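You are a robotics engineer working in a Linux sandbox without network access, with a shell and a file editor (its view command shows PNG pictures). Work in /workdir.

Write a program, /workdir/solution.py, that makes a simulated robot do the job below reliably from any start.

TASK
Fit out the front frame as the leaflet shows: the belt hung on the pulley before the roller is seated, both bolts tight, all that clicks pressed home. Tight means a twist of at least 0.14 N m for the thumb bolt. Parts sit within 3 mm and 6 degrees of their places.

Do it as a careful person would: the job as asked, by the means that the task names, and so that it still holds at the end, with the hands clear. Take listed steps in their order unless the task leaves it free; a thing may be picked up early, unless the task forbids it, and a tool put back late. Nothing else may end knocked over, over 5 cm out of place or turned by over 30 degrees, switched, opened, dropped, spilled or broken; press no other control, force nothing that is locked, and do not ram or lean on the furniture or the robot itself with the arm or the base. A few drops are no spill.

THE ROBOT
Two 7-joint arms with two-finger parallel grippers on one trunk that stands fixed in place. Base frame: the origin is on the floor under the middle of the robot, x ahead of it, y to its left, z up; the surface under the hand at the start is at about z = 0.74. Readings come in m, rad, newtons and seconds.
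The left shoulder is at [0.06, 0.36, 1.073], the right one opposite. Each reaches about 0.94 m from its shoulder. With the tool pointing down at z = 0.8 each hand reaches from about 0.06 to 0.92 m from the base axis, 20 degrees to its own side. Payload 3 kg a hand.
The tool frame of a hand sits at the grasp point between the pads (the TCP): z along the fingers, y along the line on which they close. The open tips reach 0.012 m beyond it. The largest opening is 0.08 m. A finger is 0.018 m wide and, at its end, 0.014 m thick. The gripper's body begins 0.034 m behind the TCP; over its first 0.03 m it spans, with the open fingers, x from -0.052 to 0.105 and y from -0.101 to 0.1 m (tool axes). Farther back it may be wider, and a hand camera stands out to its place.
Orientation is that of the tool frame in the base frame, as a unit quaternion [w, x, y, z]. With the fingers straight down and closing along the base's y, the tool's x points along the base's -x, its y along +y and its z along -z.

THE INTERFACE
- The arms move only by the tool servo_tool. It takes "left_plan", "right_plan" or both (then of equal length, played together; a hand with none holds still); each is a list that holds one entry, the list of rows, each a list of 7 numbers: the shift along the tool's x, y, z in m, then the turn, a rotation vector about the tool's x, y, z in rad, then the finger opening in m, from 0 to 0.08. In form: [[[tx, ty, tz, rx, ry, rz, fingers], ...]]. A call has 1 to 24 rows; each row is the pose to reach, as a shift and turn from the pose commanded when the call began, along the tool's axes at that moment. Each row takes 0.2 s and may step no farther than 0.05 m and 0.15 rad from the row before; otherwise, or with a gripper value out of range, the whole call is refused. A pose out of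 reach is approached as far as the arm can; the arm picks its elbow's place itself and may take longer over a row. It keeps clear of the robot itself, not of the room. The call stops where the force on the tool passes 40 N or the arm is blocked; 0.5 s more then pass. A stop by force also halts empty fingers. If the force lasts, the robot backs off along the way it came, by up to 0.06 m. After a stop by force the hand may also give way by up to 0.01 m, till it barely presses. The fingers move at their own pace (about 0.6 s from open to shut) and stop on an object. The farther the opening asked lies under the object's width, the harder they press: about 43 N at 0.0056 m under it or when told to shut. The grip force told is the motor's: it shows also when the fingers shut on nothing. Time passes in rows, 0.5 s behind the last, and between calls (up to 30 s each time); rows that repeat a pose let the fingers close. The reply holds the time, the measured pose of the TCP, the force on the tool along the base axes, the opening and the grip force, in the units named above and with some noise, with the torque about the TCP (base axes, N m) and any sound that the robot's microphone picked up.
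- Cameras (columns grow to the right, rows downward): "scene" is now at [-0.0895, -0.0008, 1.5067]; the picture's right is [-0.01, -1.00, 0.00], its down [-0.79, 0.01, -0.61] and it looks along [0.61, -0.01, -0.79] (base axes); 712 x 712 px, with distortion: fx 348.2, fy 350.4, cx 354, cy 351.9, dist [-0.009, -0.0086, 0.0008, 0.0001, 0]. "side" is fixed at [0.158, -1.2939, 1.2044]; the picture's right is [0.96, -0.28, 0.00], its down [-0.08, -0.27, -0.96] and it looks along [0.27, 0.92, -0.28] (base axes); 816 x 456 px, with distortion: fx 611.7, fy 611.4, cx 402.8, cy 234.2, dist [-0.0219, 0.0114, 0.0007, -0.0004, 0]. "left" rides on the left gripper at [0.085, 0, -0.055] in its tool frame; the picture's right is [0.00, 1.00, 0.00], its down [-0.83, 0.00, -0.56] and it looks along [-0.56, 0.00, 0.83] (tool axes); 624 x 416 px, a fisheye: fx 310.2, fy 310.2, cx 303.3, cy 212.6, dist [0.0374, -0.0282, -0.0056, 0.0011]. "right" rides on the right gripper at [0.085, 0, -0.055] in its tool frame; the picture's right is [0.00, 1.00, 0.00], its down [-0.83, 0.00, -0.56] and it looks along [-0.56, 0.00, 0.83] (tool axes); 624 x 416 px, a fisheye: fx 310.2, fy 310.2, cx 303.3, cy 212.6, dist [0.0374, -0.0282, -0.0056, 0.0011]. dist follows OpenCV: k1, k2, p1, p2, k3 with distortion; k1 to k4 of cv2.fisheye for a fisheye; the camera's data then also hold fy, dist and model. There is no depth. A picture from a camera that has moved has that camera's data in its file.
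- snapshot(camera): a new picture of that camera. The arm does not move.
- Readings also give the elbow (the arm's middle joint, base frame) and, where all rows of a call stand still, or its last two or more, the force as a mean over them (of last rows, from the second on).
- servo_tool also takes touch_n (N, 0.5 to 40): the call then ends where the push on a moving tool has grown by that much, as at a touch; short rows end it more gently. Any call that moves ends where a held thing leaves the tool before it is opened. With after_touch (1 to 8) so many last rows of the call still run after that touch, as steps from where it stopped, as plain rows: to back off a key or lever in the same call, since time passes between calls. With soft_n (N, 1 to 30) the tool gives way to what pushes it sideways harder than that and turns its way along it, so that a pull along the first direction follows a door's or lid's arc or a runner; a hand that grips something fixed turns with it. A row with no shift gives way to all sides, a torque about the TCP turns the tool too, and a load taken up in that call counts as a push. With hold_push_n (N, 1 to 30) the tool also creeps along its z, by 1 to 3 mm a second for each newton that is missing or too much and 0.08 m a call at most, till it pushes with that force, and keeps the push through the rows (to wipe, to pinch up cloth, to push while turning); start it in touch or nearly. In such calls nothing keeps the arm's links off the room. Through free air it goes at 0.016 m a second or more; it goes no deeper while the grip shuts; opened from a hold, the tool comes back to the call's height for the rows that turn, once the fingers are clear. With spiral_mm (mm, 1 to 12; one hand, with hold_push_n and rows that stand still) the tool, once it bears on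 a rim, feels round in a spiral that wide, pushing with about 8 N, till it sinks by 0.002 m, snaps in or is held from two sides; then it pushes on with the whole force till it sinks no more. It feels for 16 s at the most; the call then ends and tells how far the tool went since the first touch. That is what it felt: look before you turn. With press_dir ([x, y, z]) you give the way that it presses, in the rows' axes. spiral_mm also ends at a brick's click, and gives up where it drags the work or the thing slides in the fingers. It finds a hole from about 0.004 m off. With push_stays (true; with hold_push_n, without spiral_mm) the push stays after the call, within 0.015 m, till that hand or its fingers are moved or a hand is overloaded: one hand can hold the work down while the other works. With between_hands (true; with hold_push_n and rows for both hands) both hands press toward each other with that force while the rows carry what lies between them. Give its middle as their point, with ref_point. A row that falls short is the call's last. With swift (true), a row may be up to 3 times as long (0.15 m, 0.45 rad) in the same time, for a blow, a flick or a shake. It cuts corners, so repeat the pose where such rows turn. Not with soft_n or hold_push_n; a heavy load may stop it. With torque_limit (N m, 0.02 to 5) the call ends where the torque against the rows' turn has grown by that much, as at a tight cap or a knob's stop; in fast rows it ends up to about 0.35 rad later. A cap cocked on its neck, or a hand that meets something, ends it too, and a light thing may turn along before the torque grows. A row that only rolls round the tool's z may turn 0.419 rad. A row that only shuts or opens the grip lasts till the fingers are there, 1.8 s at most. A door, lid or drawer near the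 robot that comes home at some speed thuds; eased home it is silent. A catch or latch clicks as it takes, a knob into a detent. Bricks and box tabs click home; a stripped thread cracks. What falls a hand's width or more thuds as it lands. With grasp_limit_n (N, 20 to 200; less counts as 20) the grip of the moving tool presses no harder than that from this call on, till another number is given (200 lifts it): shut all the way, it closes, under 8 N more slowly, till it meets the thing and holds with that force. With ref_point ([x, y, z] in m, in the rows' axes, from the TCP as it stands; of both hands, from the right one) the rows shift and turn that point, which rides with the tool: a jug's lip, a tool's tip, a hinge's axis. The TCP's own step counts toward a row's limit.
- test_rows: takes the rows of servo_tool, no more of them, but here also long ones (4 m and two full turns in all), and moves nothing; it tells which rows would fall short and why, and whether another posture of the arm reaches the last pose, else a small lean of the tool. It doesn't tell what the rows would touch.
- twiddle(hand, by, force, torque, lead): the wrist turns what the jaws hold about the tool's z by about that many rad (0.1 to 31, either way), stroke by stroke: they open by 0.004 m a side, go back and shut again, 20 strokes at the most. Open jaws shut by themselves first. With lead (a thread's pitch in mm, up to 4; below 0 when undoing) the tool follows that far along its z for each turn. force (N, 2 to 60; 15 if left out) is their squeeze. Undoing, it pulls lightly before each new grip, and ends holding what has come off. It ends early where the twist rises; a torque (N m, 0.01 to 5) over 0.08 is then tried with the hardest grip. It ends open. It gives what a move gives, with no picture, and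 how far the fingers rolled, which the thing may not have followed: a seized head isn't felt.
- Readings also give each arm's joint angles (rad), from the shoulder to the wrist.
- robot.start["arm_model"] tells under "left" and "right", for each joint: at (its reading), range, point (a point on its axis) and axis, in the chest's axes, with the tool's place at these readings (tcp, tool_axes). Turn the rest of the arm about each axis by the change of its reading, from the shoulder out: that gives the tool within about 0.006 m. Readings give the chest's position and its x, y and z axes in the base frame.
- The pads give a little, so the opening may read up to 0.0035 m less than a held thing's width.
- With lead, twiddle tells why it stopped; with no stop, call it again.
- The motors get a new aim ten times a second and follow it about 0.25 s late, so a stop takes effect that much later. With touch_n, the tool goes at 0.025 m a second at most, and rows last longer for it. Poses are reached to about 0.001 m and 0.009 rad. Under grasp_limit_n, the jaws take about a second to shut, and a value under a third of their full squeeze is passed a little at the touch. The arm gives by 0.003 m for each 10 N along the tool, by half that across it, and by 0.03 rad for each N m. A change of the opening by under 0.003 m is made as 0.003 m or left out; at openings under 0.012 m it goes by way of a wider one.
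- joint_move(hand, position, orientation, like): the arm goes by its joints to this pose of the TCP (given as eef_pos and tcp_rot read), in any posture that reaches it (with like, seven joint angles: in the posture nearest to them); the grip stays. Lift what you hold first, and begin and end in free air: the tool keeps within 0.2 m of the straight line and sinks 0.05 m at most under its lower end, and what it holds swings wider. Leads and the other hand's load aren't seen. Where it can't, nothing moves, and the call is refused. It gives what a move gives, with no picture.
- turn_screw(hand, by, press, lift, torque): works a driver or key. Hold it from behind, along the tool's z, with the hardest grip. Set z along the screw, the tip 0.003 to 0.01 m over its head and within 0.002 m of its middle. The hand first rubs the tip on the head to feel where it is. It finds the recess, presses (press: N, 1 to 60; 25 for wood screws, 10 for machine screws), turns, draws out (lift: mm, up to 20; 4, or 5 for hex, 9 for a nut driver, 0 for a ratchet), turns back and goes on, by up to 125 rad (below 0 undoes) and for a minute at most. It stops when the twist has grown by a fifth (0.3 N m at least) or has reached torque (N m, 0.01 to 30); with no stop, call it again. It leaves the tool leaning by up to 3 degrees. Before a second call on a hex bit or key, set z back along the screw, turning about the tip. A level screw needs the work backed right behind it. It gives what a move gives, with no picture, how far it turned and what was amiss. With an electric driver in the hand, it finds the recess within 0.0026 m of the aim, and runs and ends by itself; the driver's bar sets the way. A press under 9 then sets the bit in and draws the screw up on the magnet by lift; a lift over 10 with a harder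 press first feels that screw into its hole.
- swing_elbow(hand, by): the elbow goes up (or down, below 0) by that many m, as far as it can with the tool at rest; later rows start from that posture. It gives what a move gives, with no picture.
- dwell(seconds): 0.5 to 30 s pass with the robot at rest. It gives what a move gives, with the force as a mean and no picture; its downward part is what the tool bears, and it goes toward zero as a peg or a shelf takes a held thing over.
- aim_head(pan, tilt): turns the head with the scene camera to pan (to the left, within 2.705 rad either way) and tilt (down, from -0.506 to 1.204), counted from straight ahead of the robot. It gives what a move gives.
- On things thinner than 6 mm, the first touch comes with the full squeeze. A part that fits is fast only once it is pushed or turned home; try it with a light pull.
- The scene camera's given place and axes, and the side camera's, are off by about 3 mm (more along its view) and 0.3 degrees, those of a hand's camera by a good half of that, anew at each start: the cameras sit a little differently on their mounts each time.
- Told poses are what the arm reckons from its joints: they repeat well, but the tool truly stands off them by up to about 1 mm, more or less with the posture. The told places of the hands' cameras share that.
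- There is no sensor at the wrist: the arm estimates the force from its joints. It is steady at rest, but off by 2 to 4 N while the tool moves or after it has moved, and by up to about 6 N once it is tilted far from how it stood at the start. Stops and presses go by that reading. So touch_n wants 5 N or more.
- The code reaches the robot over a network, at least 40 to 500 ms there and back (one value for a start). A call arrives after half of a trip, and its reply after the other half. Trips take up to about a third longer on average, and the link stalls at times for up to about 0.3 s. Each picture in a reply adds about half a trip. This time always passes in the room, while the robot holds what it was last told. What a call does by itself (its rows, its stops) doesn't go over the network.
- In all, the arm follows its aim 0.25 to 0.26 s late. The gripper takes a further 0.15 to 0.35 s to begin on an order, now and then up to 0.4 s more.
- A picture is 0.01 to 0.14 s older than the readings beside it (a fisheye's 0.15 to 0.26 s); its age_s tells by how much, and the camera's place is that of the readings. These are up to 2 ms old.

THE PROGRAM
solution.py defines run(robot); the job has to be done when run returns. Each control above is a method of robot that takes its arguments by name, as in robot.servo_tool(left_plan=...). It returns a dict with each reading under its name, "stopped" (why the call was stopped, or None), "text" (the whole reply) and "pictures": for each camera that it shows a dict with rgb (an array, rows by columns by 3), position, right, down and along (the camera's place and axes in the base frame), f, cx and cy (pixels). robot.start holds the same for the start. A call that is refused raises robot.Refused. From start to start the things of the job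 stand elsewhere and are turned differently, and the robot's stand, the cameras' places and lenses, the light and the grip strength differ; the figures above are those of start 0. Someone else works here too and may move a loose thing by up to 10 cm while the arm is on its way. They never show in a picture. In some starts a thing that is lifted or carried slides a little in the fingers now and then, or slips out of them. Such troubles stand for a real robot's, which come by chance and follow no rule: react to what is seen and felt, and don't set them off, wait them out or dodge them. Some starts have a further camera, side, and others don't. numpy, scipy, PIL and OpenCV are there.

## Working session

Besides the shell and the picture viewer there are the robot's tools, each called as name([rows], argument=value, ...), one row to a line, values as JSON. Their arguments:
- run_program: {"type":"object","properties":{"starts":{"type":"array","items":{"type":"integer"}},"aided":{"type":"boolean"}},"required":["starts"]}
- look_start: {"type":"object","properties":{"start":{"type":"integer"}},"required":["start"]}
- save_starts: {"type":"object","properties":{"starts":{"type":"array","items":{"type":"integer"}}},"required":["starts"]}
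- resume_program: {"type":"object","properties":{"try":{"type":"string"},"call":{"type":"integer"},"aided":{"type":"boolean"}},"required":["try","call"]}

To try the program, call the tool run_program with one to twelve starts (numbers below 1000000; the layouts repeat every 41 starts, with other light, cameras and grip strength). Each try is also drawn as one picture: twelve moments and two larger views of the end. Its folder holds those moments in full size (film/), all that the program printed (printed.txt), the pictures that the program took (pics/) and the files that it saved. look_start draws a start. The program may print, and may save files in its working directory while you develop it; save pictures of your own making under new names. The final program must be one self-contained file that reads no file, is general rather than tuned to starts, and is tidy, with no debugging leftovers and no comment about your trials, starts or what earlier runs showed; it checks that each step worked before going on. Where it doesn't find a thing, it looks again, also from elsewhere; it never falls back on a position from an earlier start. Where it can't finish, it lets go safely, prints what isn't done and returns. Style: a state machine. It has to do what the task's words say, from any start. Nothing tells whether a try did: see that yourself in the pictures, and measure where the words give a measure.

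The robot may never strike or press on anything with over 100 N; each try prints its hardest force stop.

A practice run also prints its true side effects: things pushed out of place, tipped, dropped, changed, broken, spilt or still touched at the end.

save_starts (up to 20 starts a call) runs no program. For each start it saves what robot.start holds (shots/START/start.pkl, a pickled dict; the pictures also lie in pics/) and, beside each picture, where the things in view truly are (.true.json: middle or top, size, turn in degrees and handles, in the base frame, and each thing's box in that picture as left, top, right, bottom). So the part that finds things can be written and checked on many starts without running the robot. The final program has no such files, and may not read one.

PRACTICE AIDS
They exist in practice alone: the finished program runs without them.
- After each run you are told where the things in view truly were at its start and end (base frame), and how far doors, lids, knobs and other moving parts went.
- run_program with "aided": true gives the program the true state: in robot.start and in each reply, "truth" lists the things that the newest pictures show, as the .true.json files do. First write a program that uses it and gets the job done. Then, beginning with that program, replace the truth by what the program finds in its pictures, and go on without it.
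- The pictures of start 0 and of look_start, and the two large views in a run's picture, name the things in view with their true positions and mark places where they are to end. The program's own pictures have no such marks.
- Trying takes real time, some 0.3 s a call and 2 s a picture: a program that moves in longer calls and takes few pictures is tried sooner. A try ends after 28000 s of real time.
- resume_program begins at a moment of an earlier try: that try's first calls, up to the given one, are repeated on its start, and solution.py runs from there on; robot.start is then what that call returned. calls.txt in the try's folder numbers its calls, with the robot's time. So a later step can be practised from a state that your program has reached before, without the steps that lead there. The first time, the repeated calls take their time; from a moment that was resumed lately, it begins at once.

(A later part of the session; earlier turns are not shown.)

```bash
cd /workdir/dev; wc -l src/*.py harness.py lib.py build.py
```

```text
   317 src/10_geometry.py
   176 src/20_models.py
   255 src/30_vision.py
   153 src/35_find.py
   234 src/40_hand.py
   204 src/45_bench.py
   290 src/50_plan.py
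   383 src/60_job.py
   103 harness.py
   102 lib.py
    22 build.py
  2239 total
```

```bash
cd /workdir/dev; cat src/10_geometry.py src/20_models.py
```

```text
import itertools
from collections import Counter
from dataclasses import dataclass, replace
from enum import Enum, auto
from functools import cache, cached_property
from operator import attrgetter, itemgetter

import cv2
import numpy as np
from scipy.ndimage import maximum_filter1d
from scipy.spatial.transform import Rotation

MM = 0.001
DEG = np.pi / 180
X, Y, Z = np.eye(3)
ORIGIN = np.eye(4)


# ------------------------------------------------------------------ poses

def pose(shift=(0, 0, 0), turn=(0, 0, 0)):
    """A 4 x 4 pose from a shift and a rotation vector."""
    T = np.eye(4)
    T[:3, :3] = cv2.Rodrigues(np.array(turn, float))[0]
    T[:3, 3] = shift
    return T


def at_mm(x, y, z=0):
    return pose(np.array([x, y, z]) * MM)


def inverse(T):
    out = np.eye(4)
    out[:3, :3] = T[:3, :3].T
    out[:3, 3] = -T[:3, 3] @ T[:3, :3]
    return out


def apply(T, points):
    return np.asarray(points) @ T[:3, :3].T + T[:3, 3]


def apply_each(poses, points):
    poses = np.asarray(poses)
    return points @ poses[:, :3, :3].transpose(0, 2, 1) + poses[:, None, :3, 3]


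def shifted(T, shift):
    """T moved along the outer axes."""
    out = T.copy()
    out[:3, 3] += shift
    return out


def turned(T, turn, about):
    """T turned round a point, both given in the outer axes."""
    return pose(about, turn) @ shifted(T, -np.asarray(about))


def rotvec(T):
    return Rotation.from_matrix(T[:3, :3]).as_rotvec()


def angle_between(A, B):
    return np.arccos(np.clip(((A[:3, :3] * B[:3, :3]).sum() - 1) / 2, -1, 1))


def distance_between(A, B):
    return np.linalg.norm(A[:3, 3] - B[:3, 3])


def tilt_of(T):
    return np.arccos(np.clip(T[2, 2], -1, 1))


def blend(A, B, share):
    """The pose that share of the straight way from A to B."""
    step = inverse(A) @ B
    return A @ pose(step[:3, 3] * share, rotvec(step) * share)


def unit(v):
    return v / (np.linalg.norm(v, axis=-1, keepdims=True) + 1e-12)


def swing(start, end):
    """The shortest turn that takes one direction into another."""
    axis = np.cross(start, end)
    return unit(axis) * np.arctan2(np.linalg.norm(axis), start @ end)


def adjoint(T):
    """Maps a small shift and turn given in the axes of T to the outer axes."""
    R = T[:3, :3]
    return np.block([[R, np.cross(T[:3, 3], R.T).T], [np.zeros((3, 3)), R]])


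def ticks(reach, step):
    """Evenly spaced values from -reach to reach, zero among them."""
    count = round(reach / step)
    return np.arange(-count, count + 1) * step


def grid(*axes):
    return np.stack(np.meshgrid(*axes, indexing="ij"), -1).reshape(-1, len(axes))


# ------------------------------------------------------------------ solids

class Solid:
    """A box, or a cylinder round one of the axes, given by its extents in mm.

    One without thickness is a mark on a face. The edges of one that is not sharp are not looked for."""

    def __init__(self, x, y, z, axis=None, bore=0, sharp=True, painted=True):
        extents = np.sort(np.array([x, y, z], float)) * MM
        self.centre, self.half = extents.mean(1), (extents[:, 1] - extents[:, 0]) / 2
        self.axis, self.across = axis, [k for k in range(3) if k != axis]
        self.radius, self.bore = self.half[self.across[0]], bore / 2 * MM
        self.sharp, self.painted, self.flat = sharp, painted, self.half.min() == 0
        self.corners = self.centre + self.half * grid(*[(-1, 1)] * 3)

    def distance(self, points):
        """Signed distance of points from the surface."""
        q = np.abs(points - self.centre).T
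        if self.axis is None:
            d = q - self.half[:, None]
        else:
            off_axis = np.hypot(*q[self.across])
            radial = np.maximum(off_axis - self.radius, (self.bore or -1) - off_axis)
            d = np.array([radial, q[self.axis] - self.half[self.axis]])
        return np.sqrt((np.maximum(d, 0) ** 2).sum(0)) + np.minimum(d.max(0), 0)

    def hit(self, eye, rays, grow):
        """How far each ray runs before it enters the solid, infinite where it misses."""
        start, half = eye - self.centre, np.maximum(self.half + grow, 0)
        near, far = 0, np.inf
        for k in range(3) if self.axis is None else [self.axis]:
            middle, spread = -start[k] / rays[:, k], half[k] / np.abs(rays[:, k])
            near, far = np.maximum(near, middle - spread), np.minimum(far, middle + spread)
        if self.axis is not None:
            flat_rays, flat_start = rays[:, self.across], start[self.across]
            length = (flat_rays ** 2).sum(1)
            middle = -(flat_rays @ flat_start) / length
            outer, inner = [np.sqrt(np.maximum(middle ** 2 - (flat_start @ flat_start - r * r) / length, 0))
                            for r in (self.radius + grow, self.bore and self.bore - grow)]
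            near, far = np.maximum(near, middle - outer), np.minimum(far, middle + outer)
            near = np.where(np.abs(near - middle) < inner, middle + inner, near)
        return np.where(near < far, near, np.inf)

    def line(self, middle, k, spacing):
        """Points on a line through the whole length of the solid along axis k."""
        count = round(2 * self.half[k] / spacing)
        return middle + np.outer((np.arange(count) * 2 + 1 - count) / max(count, 1) * self.half[k], np.eye(3)[k])

    def edges(self, spacing):
        """Rows of point, tangent and two outward directions along the edges."""
        axes, rows = np.eye(3), []
        ends = [(-axes[k], axes[k]) if self.half[k] else (axes[k],) for k in range(3)]
        if self.axis is None:
            for k in range(3):
                for a, b in itertools.product(ends[k - 1], ends[k - 2]):
                    rows.append((self.line(self.centre + (a + b) * self.half, k, spacing), axes[k], a, b))
        else:
            a, b = axes[self.across]
            for radius, end in itertools.product({self.radius, self.bore or self.radius}, ends[self.axis]):
                turn = np.linspace(0, 2 * np.pi, max(6, round(2 * np.pi * radius / spacing)), False)[:, None]
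                spoke, tangent = np.cos(turn) * a + np.sin(turn) * b, np.cos(turn) * b - np.sin(turn) * a
                rows.append((self.centre + end * self.half + radius * spoke, tangent, spoke, end))
        return np.concatenate([np.stack(np.broadcast_arrays(*row), 1) for row in rows])

    def flanks(self, eye, spacing):
        """Points and tangents of the two straight outlines that a cylinder shows to the eye."""
        u, v = (eye - self.centre)[self.across]
        a, b = np.eye(3)[self.across]
        turns = np.arctan2(v, u) + np.array([-1, 1]) * np.arccos(self.radius / max(np.hypot(u, v), self.radius))
        points = np.concatenate([self.line(self.centre + self.radius * (np.cos(t) * a + np.sin(t) * b),
                                           self.axis, spacing) for t in turns])
        return points, np.tile(np.eye(3)[self.axis], (len(points), 1))

    def skin(self, spacing):
        """Points spread over the whole surface."""
        points = grid(*[np.linspace(-1, 1, max(2, int(np.ceil(2 * h / spacing)) + 1)) for h in self.half])
        points = points[np.abs(points).max(1) == 1]
        if self.axis is not None:
            reach = np.abs(points[:, self.across]).max(1)
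            points[:, self.across] = unit(points[:, self.across]) * reach[:, None]
            points = points[reach * self.radius >= self.bore]
        return self.centre + points * self.half


def span(middle, size):
    return middle - size / 2, middle + size / 2


def block(size_x, size_y, z, at=(0, 0), **more):
    return Solid(span(at[0], size_x), span(at[1], size_y), z, **more)


def post(diameter, z, at=(0, 0), **more):
    """An upright cylinder."""
    return Solid(span(at[0], diameter), span(at[1], diameter), z, axis=2, **more)


def drum(diameter, y, height=0, **more):
    """A cylinder that lies along y."""
    return Solid(span(0, diameter), y, span(height, diameter), axis=1, **more)


def spot(diameter, x, height):
    """A round mark on a face that looks along x."""
    return Solid((x, x), span(0, diameter), span(height, diameter), axis=0)


class Shape:
    """Solids that together make one thing."""

    def __init__(self, *solids):
        self.solids = solids
        self.massive = [s for s in solids if not s.flat]
        self.corners = np.concatenate([s.corners for s in solids])
        self.low, self.high = self.corners.min(0), self.corners.max(0)
        self.centre, self.radius = (self.low + self.high) / 2, np.linalg.norm(self.high - self.low) / 2

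    def distance(self, points):
        return np.min([s.distance(points) for s in self.massive], 0)

    def hit(self, eye, rays, grow=0.0):
        rays = np.where(np.abs(rays) < 1e-9, 1e-9, rays)
        return np.min([s.hit(eye, rays, grow) for s in self.massive], 0)

    @cached_property
    def painted(self):
        return Shape(*[s for s in self.massive if s.painted])

    @cached_property
    def skin(self):
        return np.concatenate([s.skin(max(3 * MM, self.radius / 22)) for s in self.massive])

    @cache
    def creases(self, spacing):
        """Points and tangents of the marks, and of the edges that no other solid covers or continues."""
        found = []
        for solid in (s for s in self.solids if s.sharp):
            points, tangents, a, b = solid.edges(spacing).transpose(1, 0, 2)
            filled = sum(self.distance(points + 0.2 * MM * (i * a + j * b)) < 0 for i in (-1, 1) for j in (-1, 1))
            keep = (filled % 2 == 1) | solid.flat
            found.append((points[keep], tangents[keep]))
        return found

    def outline(self, eye, spacing):
        """Points and tangents of all lines that the shape shows to the eye."""
        flanks = [s.flanks(eye, spacing) for s in self.massive if s.sharp and s.axis is not None]
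        points, tangents = map(np.concatenate, zip(*self.creases(spacing), *flanks))
        reach = np.linalg.norm(points - eye, axis=1)
        seen = self.hit(eye, unit(points - eye), -0.1 * MM) > reach - 0.1 * MM
        return points[seen], tangents[seen]


class Body:
    """A shape that stands at a pose."""

    def __init__(self, shape, place):
        self.shape, self.pose, self.back = shape, place, inverse(place)
        self.centre = apply(place, shape.centre)

    @cached_property
    def top(self):
        return apply(self.pose, self.shape.skin)[:, 2].max()

    @cached_property
    def foot(self):
        """The point under its middle, as low as its lowest."""
        return np.r_[self.centre[:2], apply(self.pose, self.shape.skin)[:, 2].min()]

    @cached_property
    def boxes(self):
        """Lowest and highest corner of each solid, in the outer axes."""
        corners = np.array([apply(self.pose, s.corners) for s in self.shape.massive])
        return corners.min(1), corners.max(1)

    def hit(self, eye, rays, grow=0.0):
        lengths = np.full(len(rays), np.inf)
        towards = self.centre - eye
        near = towards @ towards - (rays @ towards) ** 2 < (self.shape.radius + 2 * grow) ** 2
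        if near.any():
            lengths[near] = self.shape.hit(apply(self.back, eye), rays[near] @ self.pose[:3, :3], grow)
        return lengths


def hidden(eye, points, bodies, grow=1 * MM):
    """Which points the bodies hide from the eye."""
    rays, reach = unit(points - eye), np.linalg.norm(points - eye, axis=1)
    behind = np.zeros(len(points), bool)
    for body in bodies:
        behind |= body.hit(eye, rays, grow) < reach - 3 * grow
    return behind


def gaps(points, bodies, most):
    """How far each point is from the nearest of the bodies, up to a most."""
    flat = points.reshape(-1, 3)
    order = np.argsort(flat[:, 1])
    xs, ys, zs = flat[order].T.copy()
    lowest, highest = flat.min(0) - most, flat.max(0) + most
    result = np.full(len(flat), most)
    for body in bodies:
        lows, highs = body.boxes
        for k in np.flatnonzero(((lows < highest) & (highs > lowest)).all(1)):
            low, high = lows[k] - most, highs[k] + most
            a, b = np.searchsorted(ys, (low[1], high[1]))
            near = order[a:b][(zs[a:b] < high[2]) & (xs[a:b] > low[0]) & (xs[a:b] < high[0])]
            if len(near):
                found = body.shape.massive[k].distance(apply(body.back, flat[near]))
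                result[near] = np.minimum(result[near], found)
    return result.reshape(points.shape[:-1])


# ------------------------------------------------------------------ the work
# Sizes are in mm. The bench axes have their origin on the table under the middle of the frame,
# x along its arms toward the beam, y to the left and z up.

LEFT, RIGHT = 1, -1
SIDES = (LEFT, RIGHT)
TABLE_HEIGHT = 0.74
TABLE = Shape(Solid((-275, 430), (-1000, 465), (-200, 0)))
TRAY = Solid((-3, 85), (-200, 200), (30, 34.3))


def frame_side(s):
    """One arm of the frame with its wheel bracket and the block that it stands on."""
    def y(a, b):
        return s * a, s * b

    solids = [Solid((-117.5, 85), y(200, 220), (30, 70)), Solid((-111, 109), y(195.7, 223.8), (0, 30)),
              Solid((7, 12), y(220, 260), (30.5, 50)), Solid((68, 73), y(220, 260), (30.5, 50)),
              post(6.3, (70, 79), (-102, s * 210)), post(7, (70, 79), (100, s * 198)),
              post(6.4, (70, 70), (-60, s * 210)), Solid((114.5, 117.5), y(110, 130), (0, 63)),
              Solid((117.5, 140), y(110, 130), (0, 5), sharp=False)]
    for cheek in y(226, 231), y(251, 256):
        solids += [Solid((12, 68), cheek, (30.5, 41)), Solid((12, 35.5), cheek, (41, 56)),
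                   Solid((44.5, 68), cheek, (41, 56))]
    return solids + [block(4, 20, (70, 78), (x, s * 210), sharp=False) for x in (-69.5, -50.5)]


FRAME = Shape(
    TRAY, Solid((-3, -0.4), (-200, 200), (34.3, 38)), Solid((85, 114.5), (-9.4, 9.4), (30, 58.5)),
    *[Solid((85, 114.5), (s * 9.4, s * 220), (30, 70)) for s in SIDES], block(14.3, 75.3, (70, 70), (99.9, -90.2)),
    post(3.8, (34.3, 46.5), (42, 83.5)), post(3.8, (34.3, 46.5), (42, 177.5)),
    post(5.8, (34.3, 46.5), (48, -40)), post(5.8, (34.3, 46.5), (48, -110)),
    post(32, (34.3, 45), (42, 30), bore=27), post(22.3, (70, 77), (99.7, 59.7), bore=18),
    block(19, 23.5, (34.3, 51), (15.7, -166.2)), block(13.9, 17.5, (51, 51), (15.7, -166.2)),
    block(25.5, 36, (70, 77), (100, 120), sharp=False), *frame_side(LEFT), *frame_side(RIGHT))

STANDS = Shape(
    Solid((-217, -157), (-105, 148), (0, 6)), *[block(52, 20, (6, 62), (-187, y)) for y in (-91, 134)],
    *[block(47, 43, (0, 4), (-60, s * 405)) for s in SIDES],
    *[block(8, 32, (4, 9), (x, s * 405)) for s in SIDES for x in (-78, -42)],
    *[block(32, 32, (0, 19.3), (25, s * 405)) for s in SIDES])

NEXT_JOB = Shape(Solid((-280, -40), (-900, -480), (0, 14)), Solid((-35, 100), (-900, -545), (0, 75)),
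                 Solid((125, 350), (-900, -595), (0, 260)))

LEAFLET = Shape(Solid((0, 1), (-210, 210), (3, 303)), Solid((0, 0), (-200, 200), (11, 275)))
LEAFLET_STAND = Shape(Solid((-7, 150), (-218, 218), (-5, 310)))
LEAFLET_LEAN = pose(turn=30 * DEG * Y)


@dataclass(frozen=True)
class Paint:
    """A colour in shares of the table's, and how far shade may dim and light may raise it."""
    colour: tuple
    darkest: float = 0.45
    brightest: float = 1.6
    on_top: bool = False    # it stands out only on the faces that look up


RIBBED, CREAM = Paint(None, on_top=True), Paint((1.5, 1.47, 1.44), 0.84, on_top=True)
NAVY, GREY, BLACK = Paint((0.55, 0.6, 0.69), 0.4, 1.2), Paint((0.6, 0.6, 0.63), 0.7, 1.25), Paint((0.3, 0.3, 0.31), 0.2, 1.4)
GREEN, BLUE, YELLOW = Paint((0.24, 0.51, 0.31)), Paint((0.19, 0.41, 0.85)), Paint((1.25, 1.04, 0.26))
ORANGE, SCARLET, CRIMSON = Paint((1.2, 0.62, 0.25)), Paint((1.13, 0.42, 0.3)), Paint((1.2, 0.4, 0.39), 0.3)


@dataclass(frozen=True)
class Grip:
    """Faces to take a part by: the turn of the closing line off the part's y (None: any), their distance
    apart, the band of heights that the pads may cover, and where along its y the part balances."""
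    turn: float
    width: float
    band: tuple
    balance: float = 0


@dataclass(eq=False)
class Kind:
    """A sort of part, in its own axes: upright as it is fitted, the origin under its middle."""
    name: str
    shape: Shape
    paint: Paint
    ways_round: int         # how many turns about z look and fit alike; 0 for any
    grips: list
    rim: float              # how far above its seat it first meets the frame
    soft: bool = False
    clicks: bool = False
    let_go: float = 0       # how far above its seat the fingers have to leave it
    stands: tuple = ()      # the holders on the bench that are made for it
    ways_over: int = 1      # how many turns about y look and fit alike

    @cached_property
    def turns(self):
        """The turns about its z that leave the part as it was."""
        return [pose(turn=angle * Z) for angle in np.linspace(0, 2 * np.pi, self.ways_round or 24, False)]

    @cached_property
    def rolls(self):
        """The same about its y."""
        return [turned(ORIGIN, angle * Y, self.shape.centre) for angle in np.linspace(0, 2 * np.pi, self.ways_over, False)]

    def spins(self, place):
        """Whether a turn about the vertical makes no difference to it at this pose."""
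        return self.ways_round == 0 and abs(place[2, 2]) > 0.98


MODULE = Kind("power module", Shape(
    block(51, 110.5, (0, 2), painted=False), block(43.6, 76.3, (2, 20)),
    *[block(1.6, 76.3, (20, 30.4), (6 * k, 0)) for k in np.arange(-3.5, 4)],
    *[post(6.8, (2, 2), (0, s * 47)) for s in SIDES]), RIBBED, 2, [Grip(90, 44, (21.5, 30))], rim=13)
CAPACITOR = Kind("capacitor", Shape(post(24.7, (0, 36.2)), post(19, (36.2, 36.2))),
                 GREEN, 0, [Grip(None, 25, (14, 36))], rim=11)
SENSOR = Kind("sensor", Shape(block(11.7, 15.7, (0, 42)), *[spot(4, s * 5.85, 35) for s in SIDES]),
              ORANGE, 2, [Grip(0, 16, (21, 42)), Grip(90, 12, (21, 42))], rim=17, clicks=True)
PAD = Kind("motor pad", Shape(post(29.8, (0, 3.5), bore=8), post(23.6, (3.5, 17.8), bore=8)),
           BLUE, 0, [Grip(None, 24, (7.5, 18))], rim=13, soft=True)
GROMMET = Kind("cord grommet", Shape(
    block(31.5, 17.5, (0, 22)), *[block(2.8, 27.5, (0, 22), (s * 17.15, 0)) for s in SIDES],
    *[spot(7, s * 18.55, 10) for s in SIDES]), CREAM, 2, [Grip(0, 18, (13.5, 22)), Grip(90, 37, (4, 22))], rim=12)
BREAKER = Kind("breaker", Shape(post(15.3, (0, 20)), post(9.5, (20, 24))),
               YELLOW, 0, [Grip(None, 16, (9, 20))], rim=7, clicks=True)
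SWITCH = Kind("switch", Shape(block(17.5, 27.7, (0, 17)), block(14, 22, (17, 20))),
              CRIMSON, 2, [Grip(0, 28, (9, 17)), Grip(90, 18, (9, 17))], rim=7, clicks=True)
WHEEL = Kind("wheel", Shape(drum(49.4, span(0, 16.6), 25), drum(7.6, span(0, 29.5), 25, painted=False)),
             GREY, 2, [Grip(0, 18, (41, 50))], rim=15, let_go=10.5, ways_over=72,
             stands=tuple(at_mm(-60, s * 405, 4.3) for s in SIDES))
HOOD = Kind("hood", Shape(block(62.6, 36, (0, 28))), BLACK, 2, [Grip(90, 63, (9, 28)), Grip(0, 36.5, (21.5, 28))], rim=20, clicks=True)
BELT = Kind("belt", Shape(post(99.7, (0, 9.4), bore=93)), BLACK, 0, [], rim=0, ways_over=2)
ROLLER = Kind("roller", Shape(
    drum(42, (-180, 180), painted=False), drum(32, (-183, 183), painted=False, sharp=False),
    *[drum(size, y, sharp=False) for size, y in ((72, (-155, -152)), (63, (-171, -155)), (72, (-174, -171)))],
    drum(12, (-199, 199), painted=False), *[block(14, 24, (-4, 4), (0, s * 211), painted=False) for s in SIDES],
    *[post(8, (4, 4), (0, s * 210)) for s in SIDES]),
    BLACK, 1, [Grip(90, 42, (-9, 9), -22)], rim=8, ways_over=2, stands=(at_mm(-187, 0, 73),))
ROLLER_END = Kind("roller's end", Shape(block(14, 24, (-4, 4), (0, -211)), post(8, (4, 4), (0, -210))), None, 1, [], rim=0)
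BOLT = Kind("thumb bolt", Shape(post(24, (28, 40)), post(12, (21.5, 28), painted=False), post(6, (0, 21.5), painted=False)),
            None, 0, [Grip(None, 24, (29, 40))], rim=21.5, stands=tuple(at_mm(25, s * 405, 2.7) for s in SIDES))
BUMPER = Kind("bumper", Shape(post(27.7, (0, 15.5)), post(22, (15.5, 18.8), sharp=False), post(18.5, (18.8, 19.8))),
              BLACK, 0, [Grip(None, 28, (2.5, 16))], rim=9, soft=True, clicks=True)
CUSHION = Kind("cushion", Shape(post(25.6, (0, 13.9))), SCARLET, 0, [Grip(None, 26, (2.5, 14))], rim=9, soft=True, clicks=True)

# The belt round the pulley's axis, in the roller's axes, and how far below that it hangs.
BELT_ON_PULLEY, BELT_SAG = at_mm(0, -163, 0) @ pose(turn=90 * DEG * X) @ at_mm(0, 0, -4.7), 14 * MM
# Its way there, as shift and yaw: over the shaft, past the frame's arm, across the flange with its far side
# leading, and sideways into the groove.
BELT_WAY = np.array([(-10, -85, 5, 6), (-10, -38, 5, 6), (-2, -30, 5, 6), (-1, -21, 5, 6), (6.5, -18.5, 4, 6),
                     (8.5, -14, 1, 6), (8.5, -8, 0, 5), (9.5, -3, 0, 2), (11, 0, 0, 0), (13, 0.5, -3, 0)])
ROLLER_PLAY = 46 * MM       # how far the roller can lie off the middle of its cradle


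def hanging_belt(roller):
    return shifted(roller @ BELT_ON_PULLEY, -BELT_SAG * Z)


# The leaflet's steps in their order, as the kind of part and its seat.
STEPS = [
    (MODULE, at_mm(42, 130.3, 34)), (CAPACITOR, at_mm(42, 30, 34)),
    (PAD, at_mm(48, -40, 34)), (PAD, at_mm(48, -110, 34)), (SENSOR, at_mm(15.8, -166.1, 34)),
    (BREAKER, at_mm(99.8, 59.8, 70)), (GROMMET, at_mm(99.8, 0, 58.5)), (SWITCH, at_mm(99.8, 119.8, 70)),
    *[(WHEEL, at_mm(40, s * 241, 20)) for s in SIDES],
    *[(HOOD, at_mm(40, -s * 241, 50)) for s in SIDES],
    (BELT, None), (ROLLER, at_mm(-60, 0, 74)),
    *[(BOLT, at_mm(-60, -s * 210, 56.6)) for s in SIDES],
    *[step for s in SIDES for step in ((BUMPER, at_mm(100, s * 198, 70)), (CUSHION, at_mm(-102, s * 210, 70)))]]


@cache
def gripper(opening_mm):
    """The fingers and the rest of the hand, in the tool's axes."""
    w = opening_mm / 2
    steps = [(9, 0, 14.5, (-6, 12)), (9.5, 7, 19, (-12, -6)), (10, 10, 25, (-20, -12)), (11, 10, 28, (-34, -20))]
    fingers = [Solid((-x, x), (s * (w + inner), s * (w + outer)), z) for x, inner, outer, z in steps for s in SIDES]
    return Shape(*fingers), Shape(
        Solid((-21, 21), (-102, 102), (-100, -34)), Solid((-52, -21), (-17, 17), (-80, -44)),
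        Solid((72, 110), (-14, 14), (-84, -46)), Solid((21, 80), (-8, 8), (-100, -68)), post(90, (-170, -100)))
```

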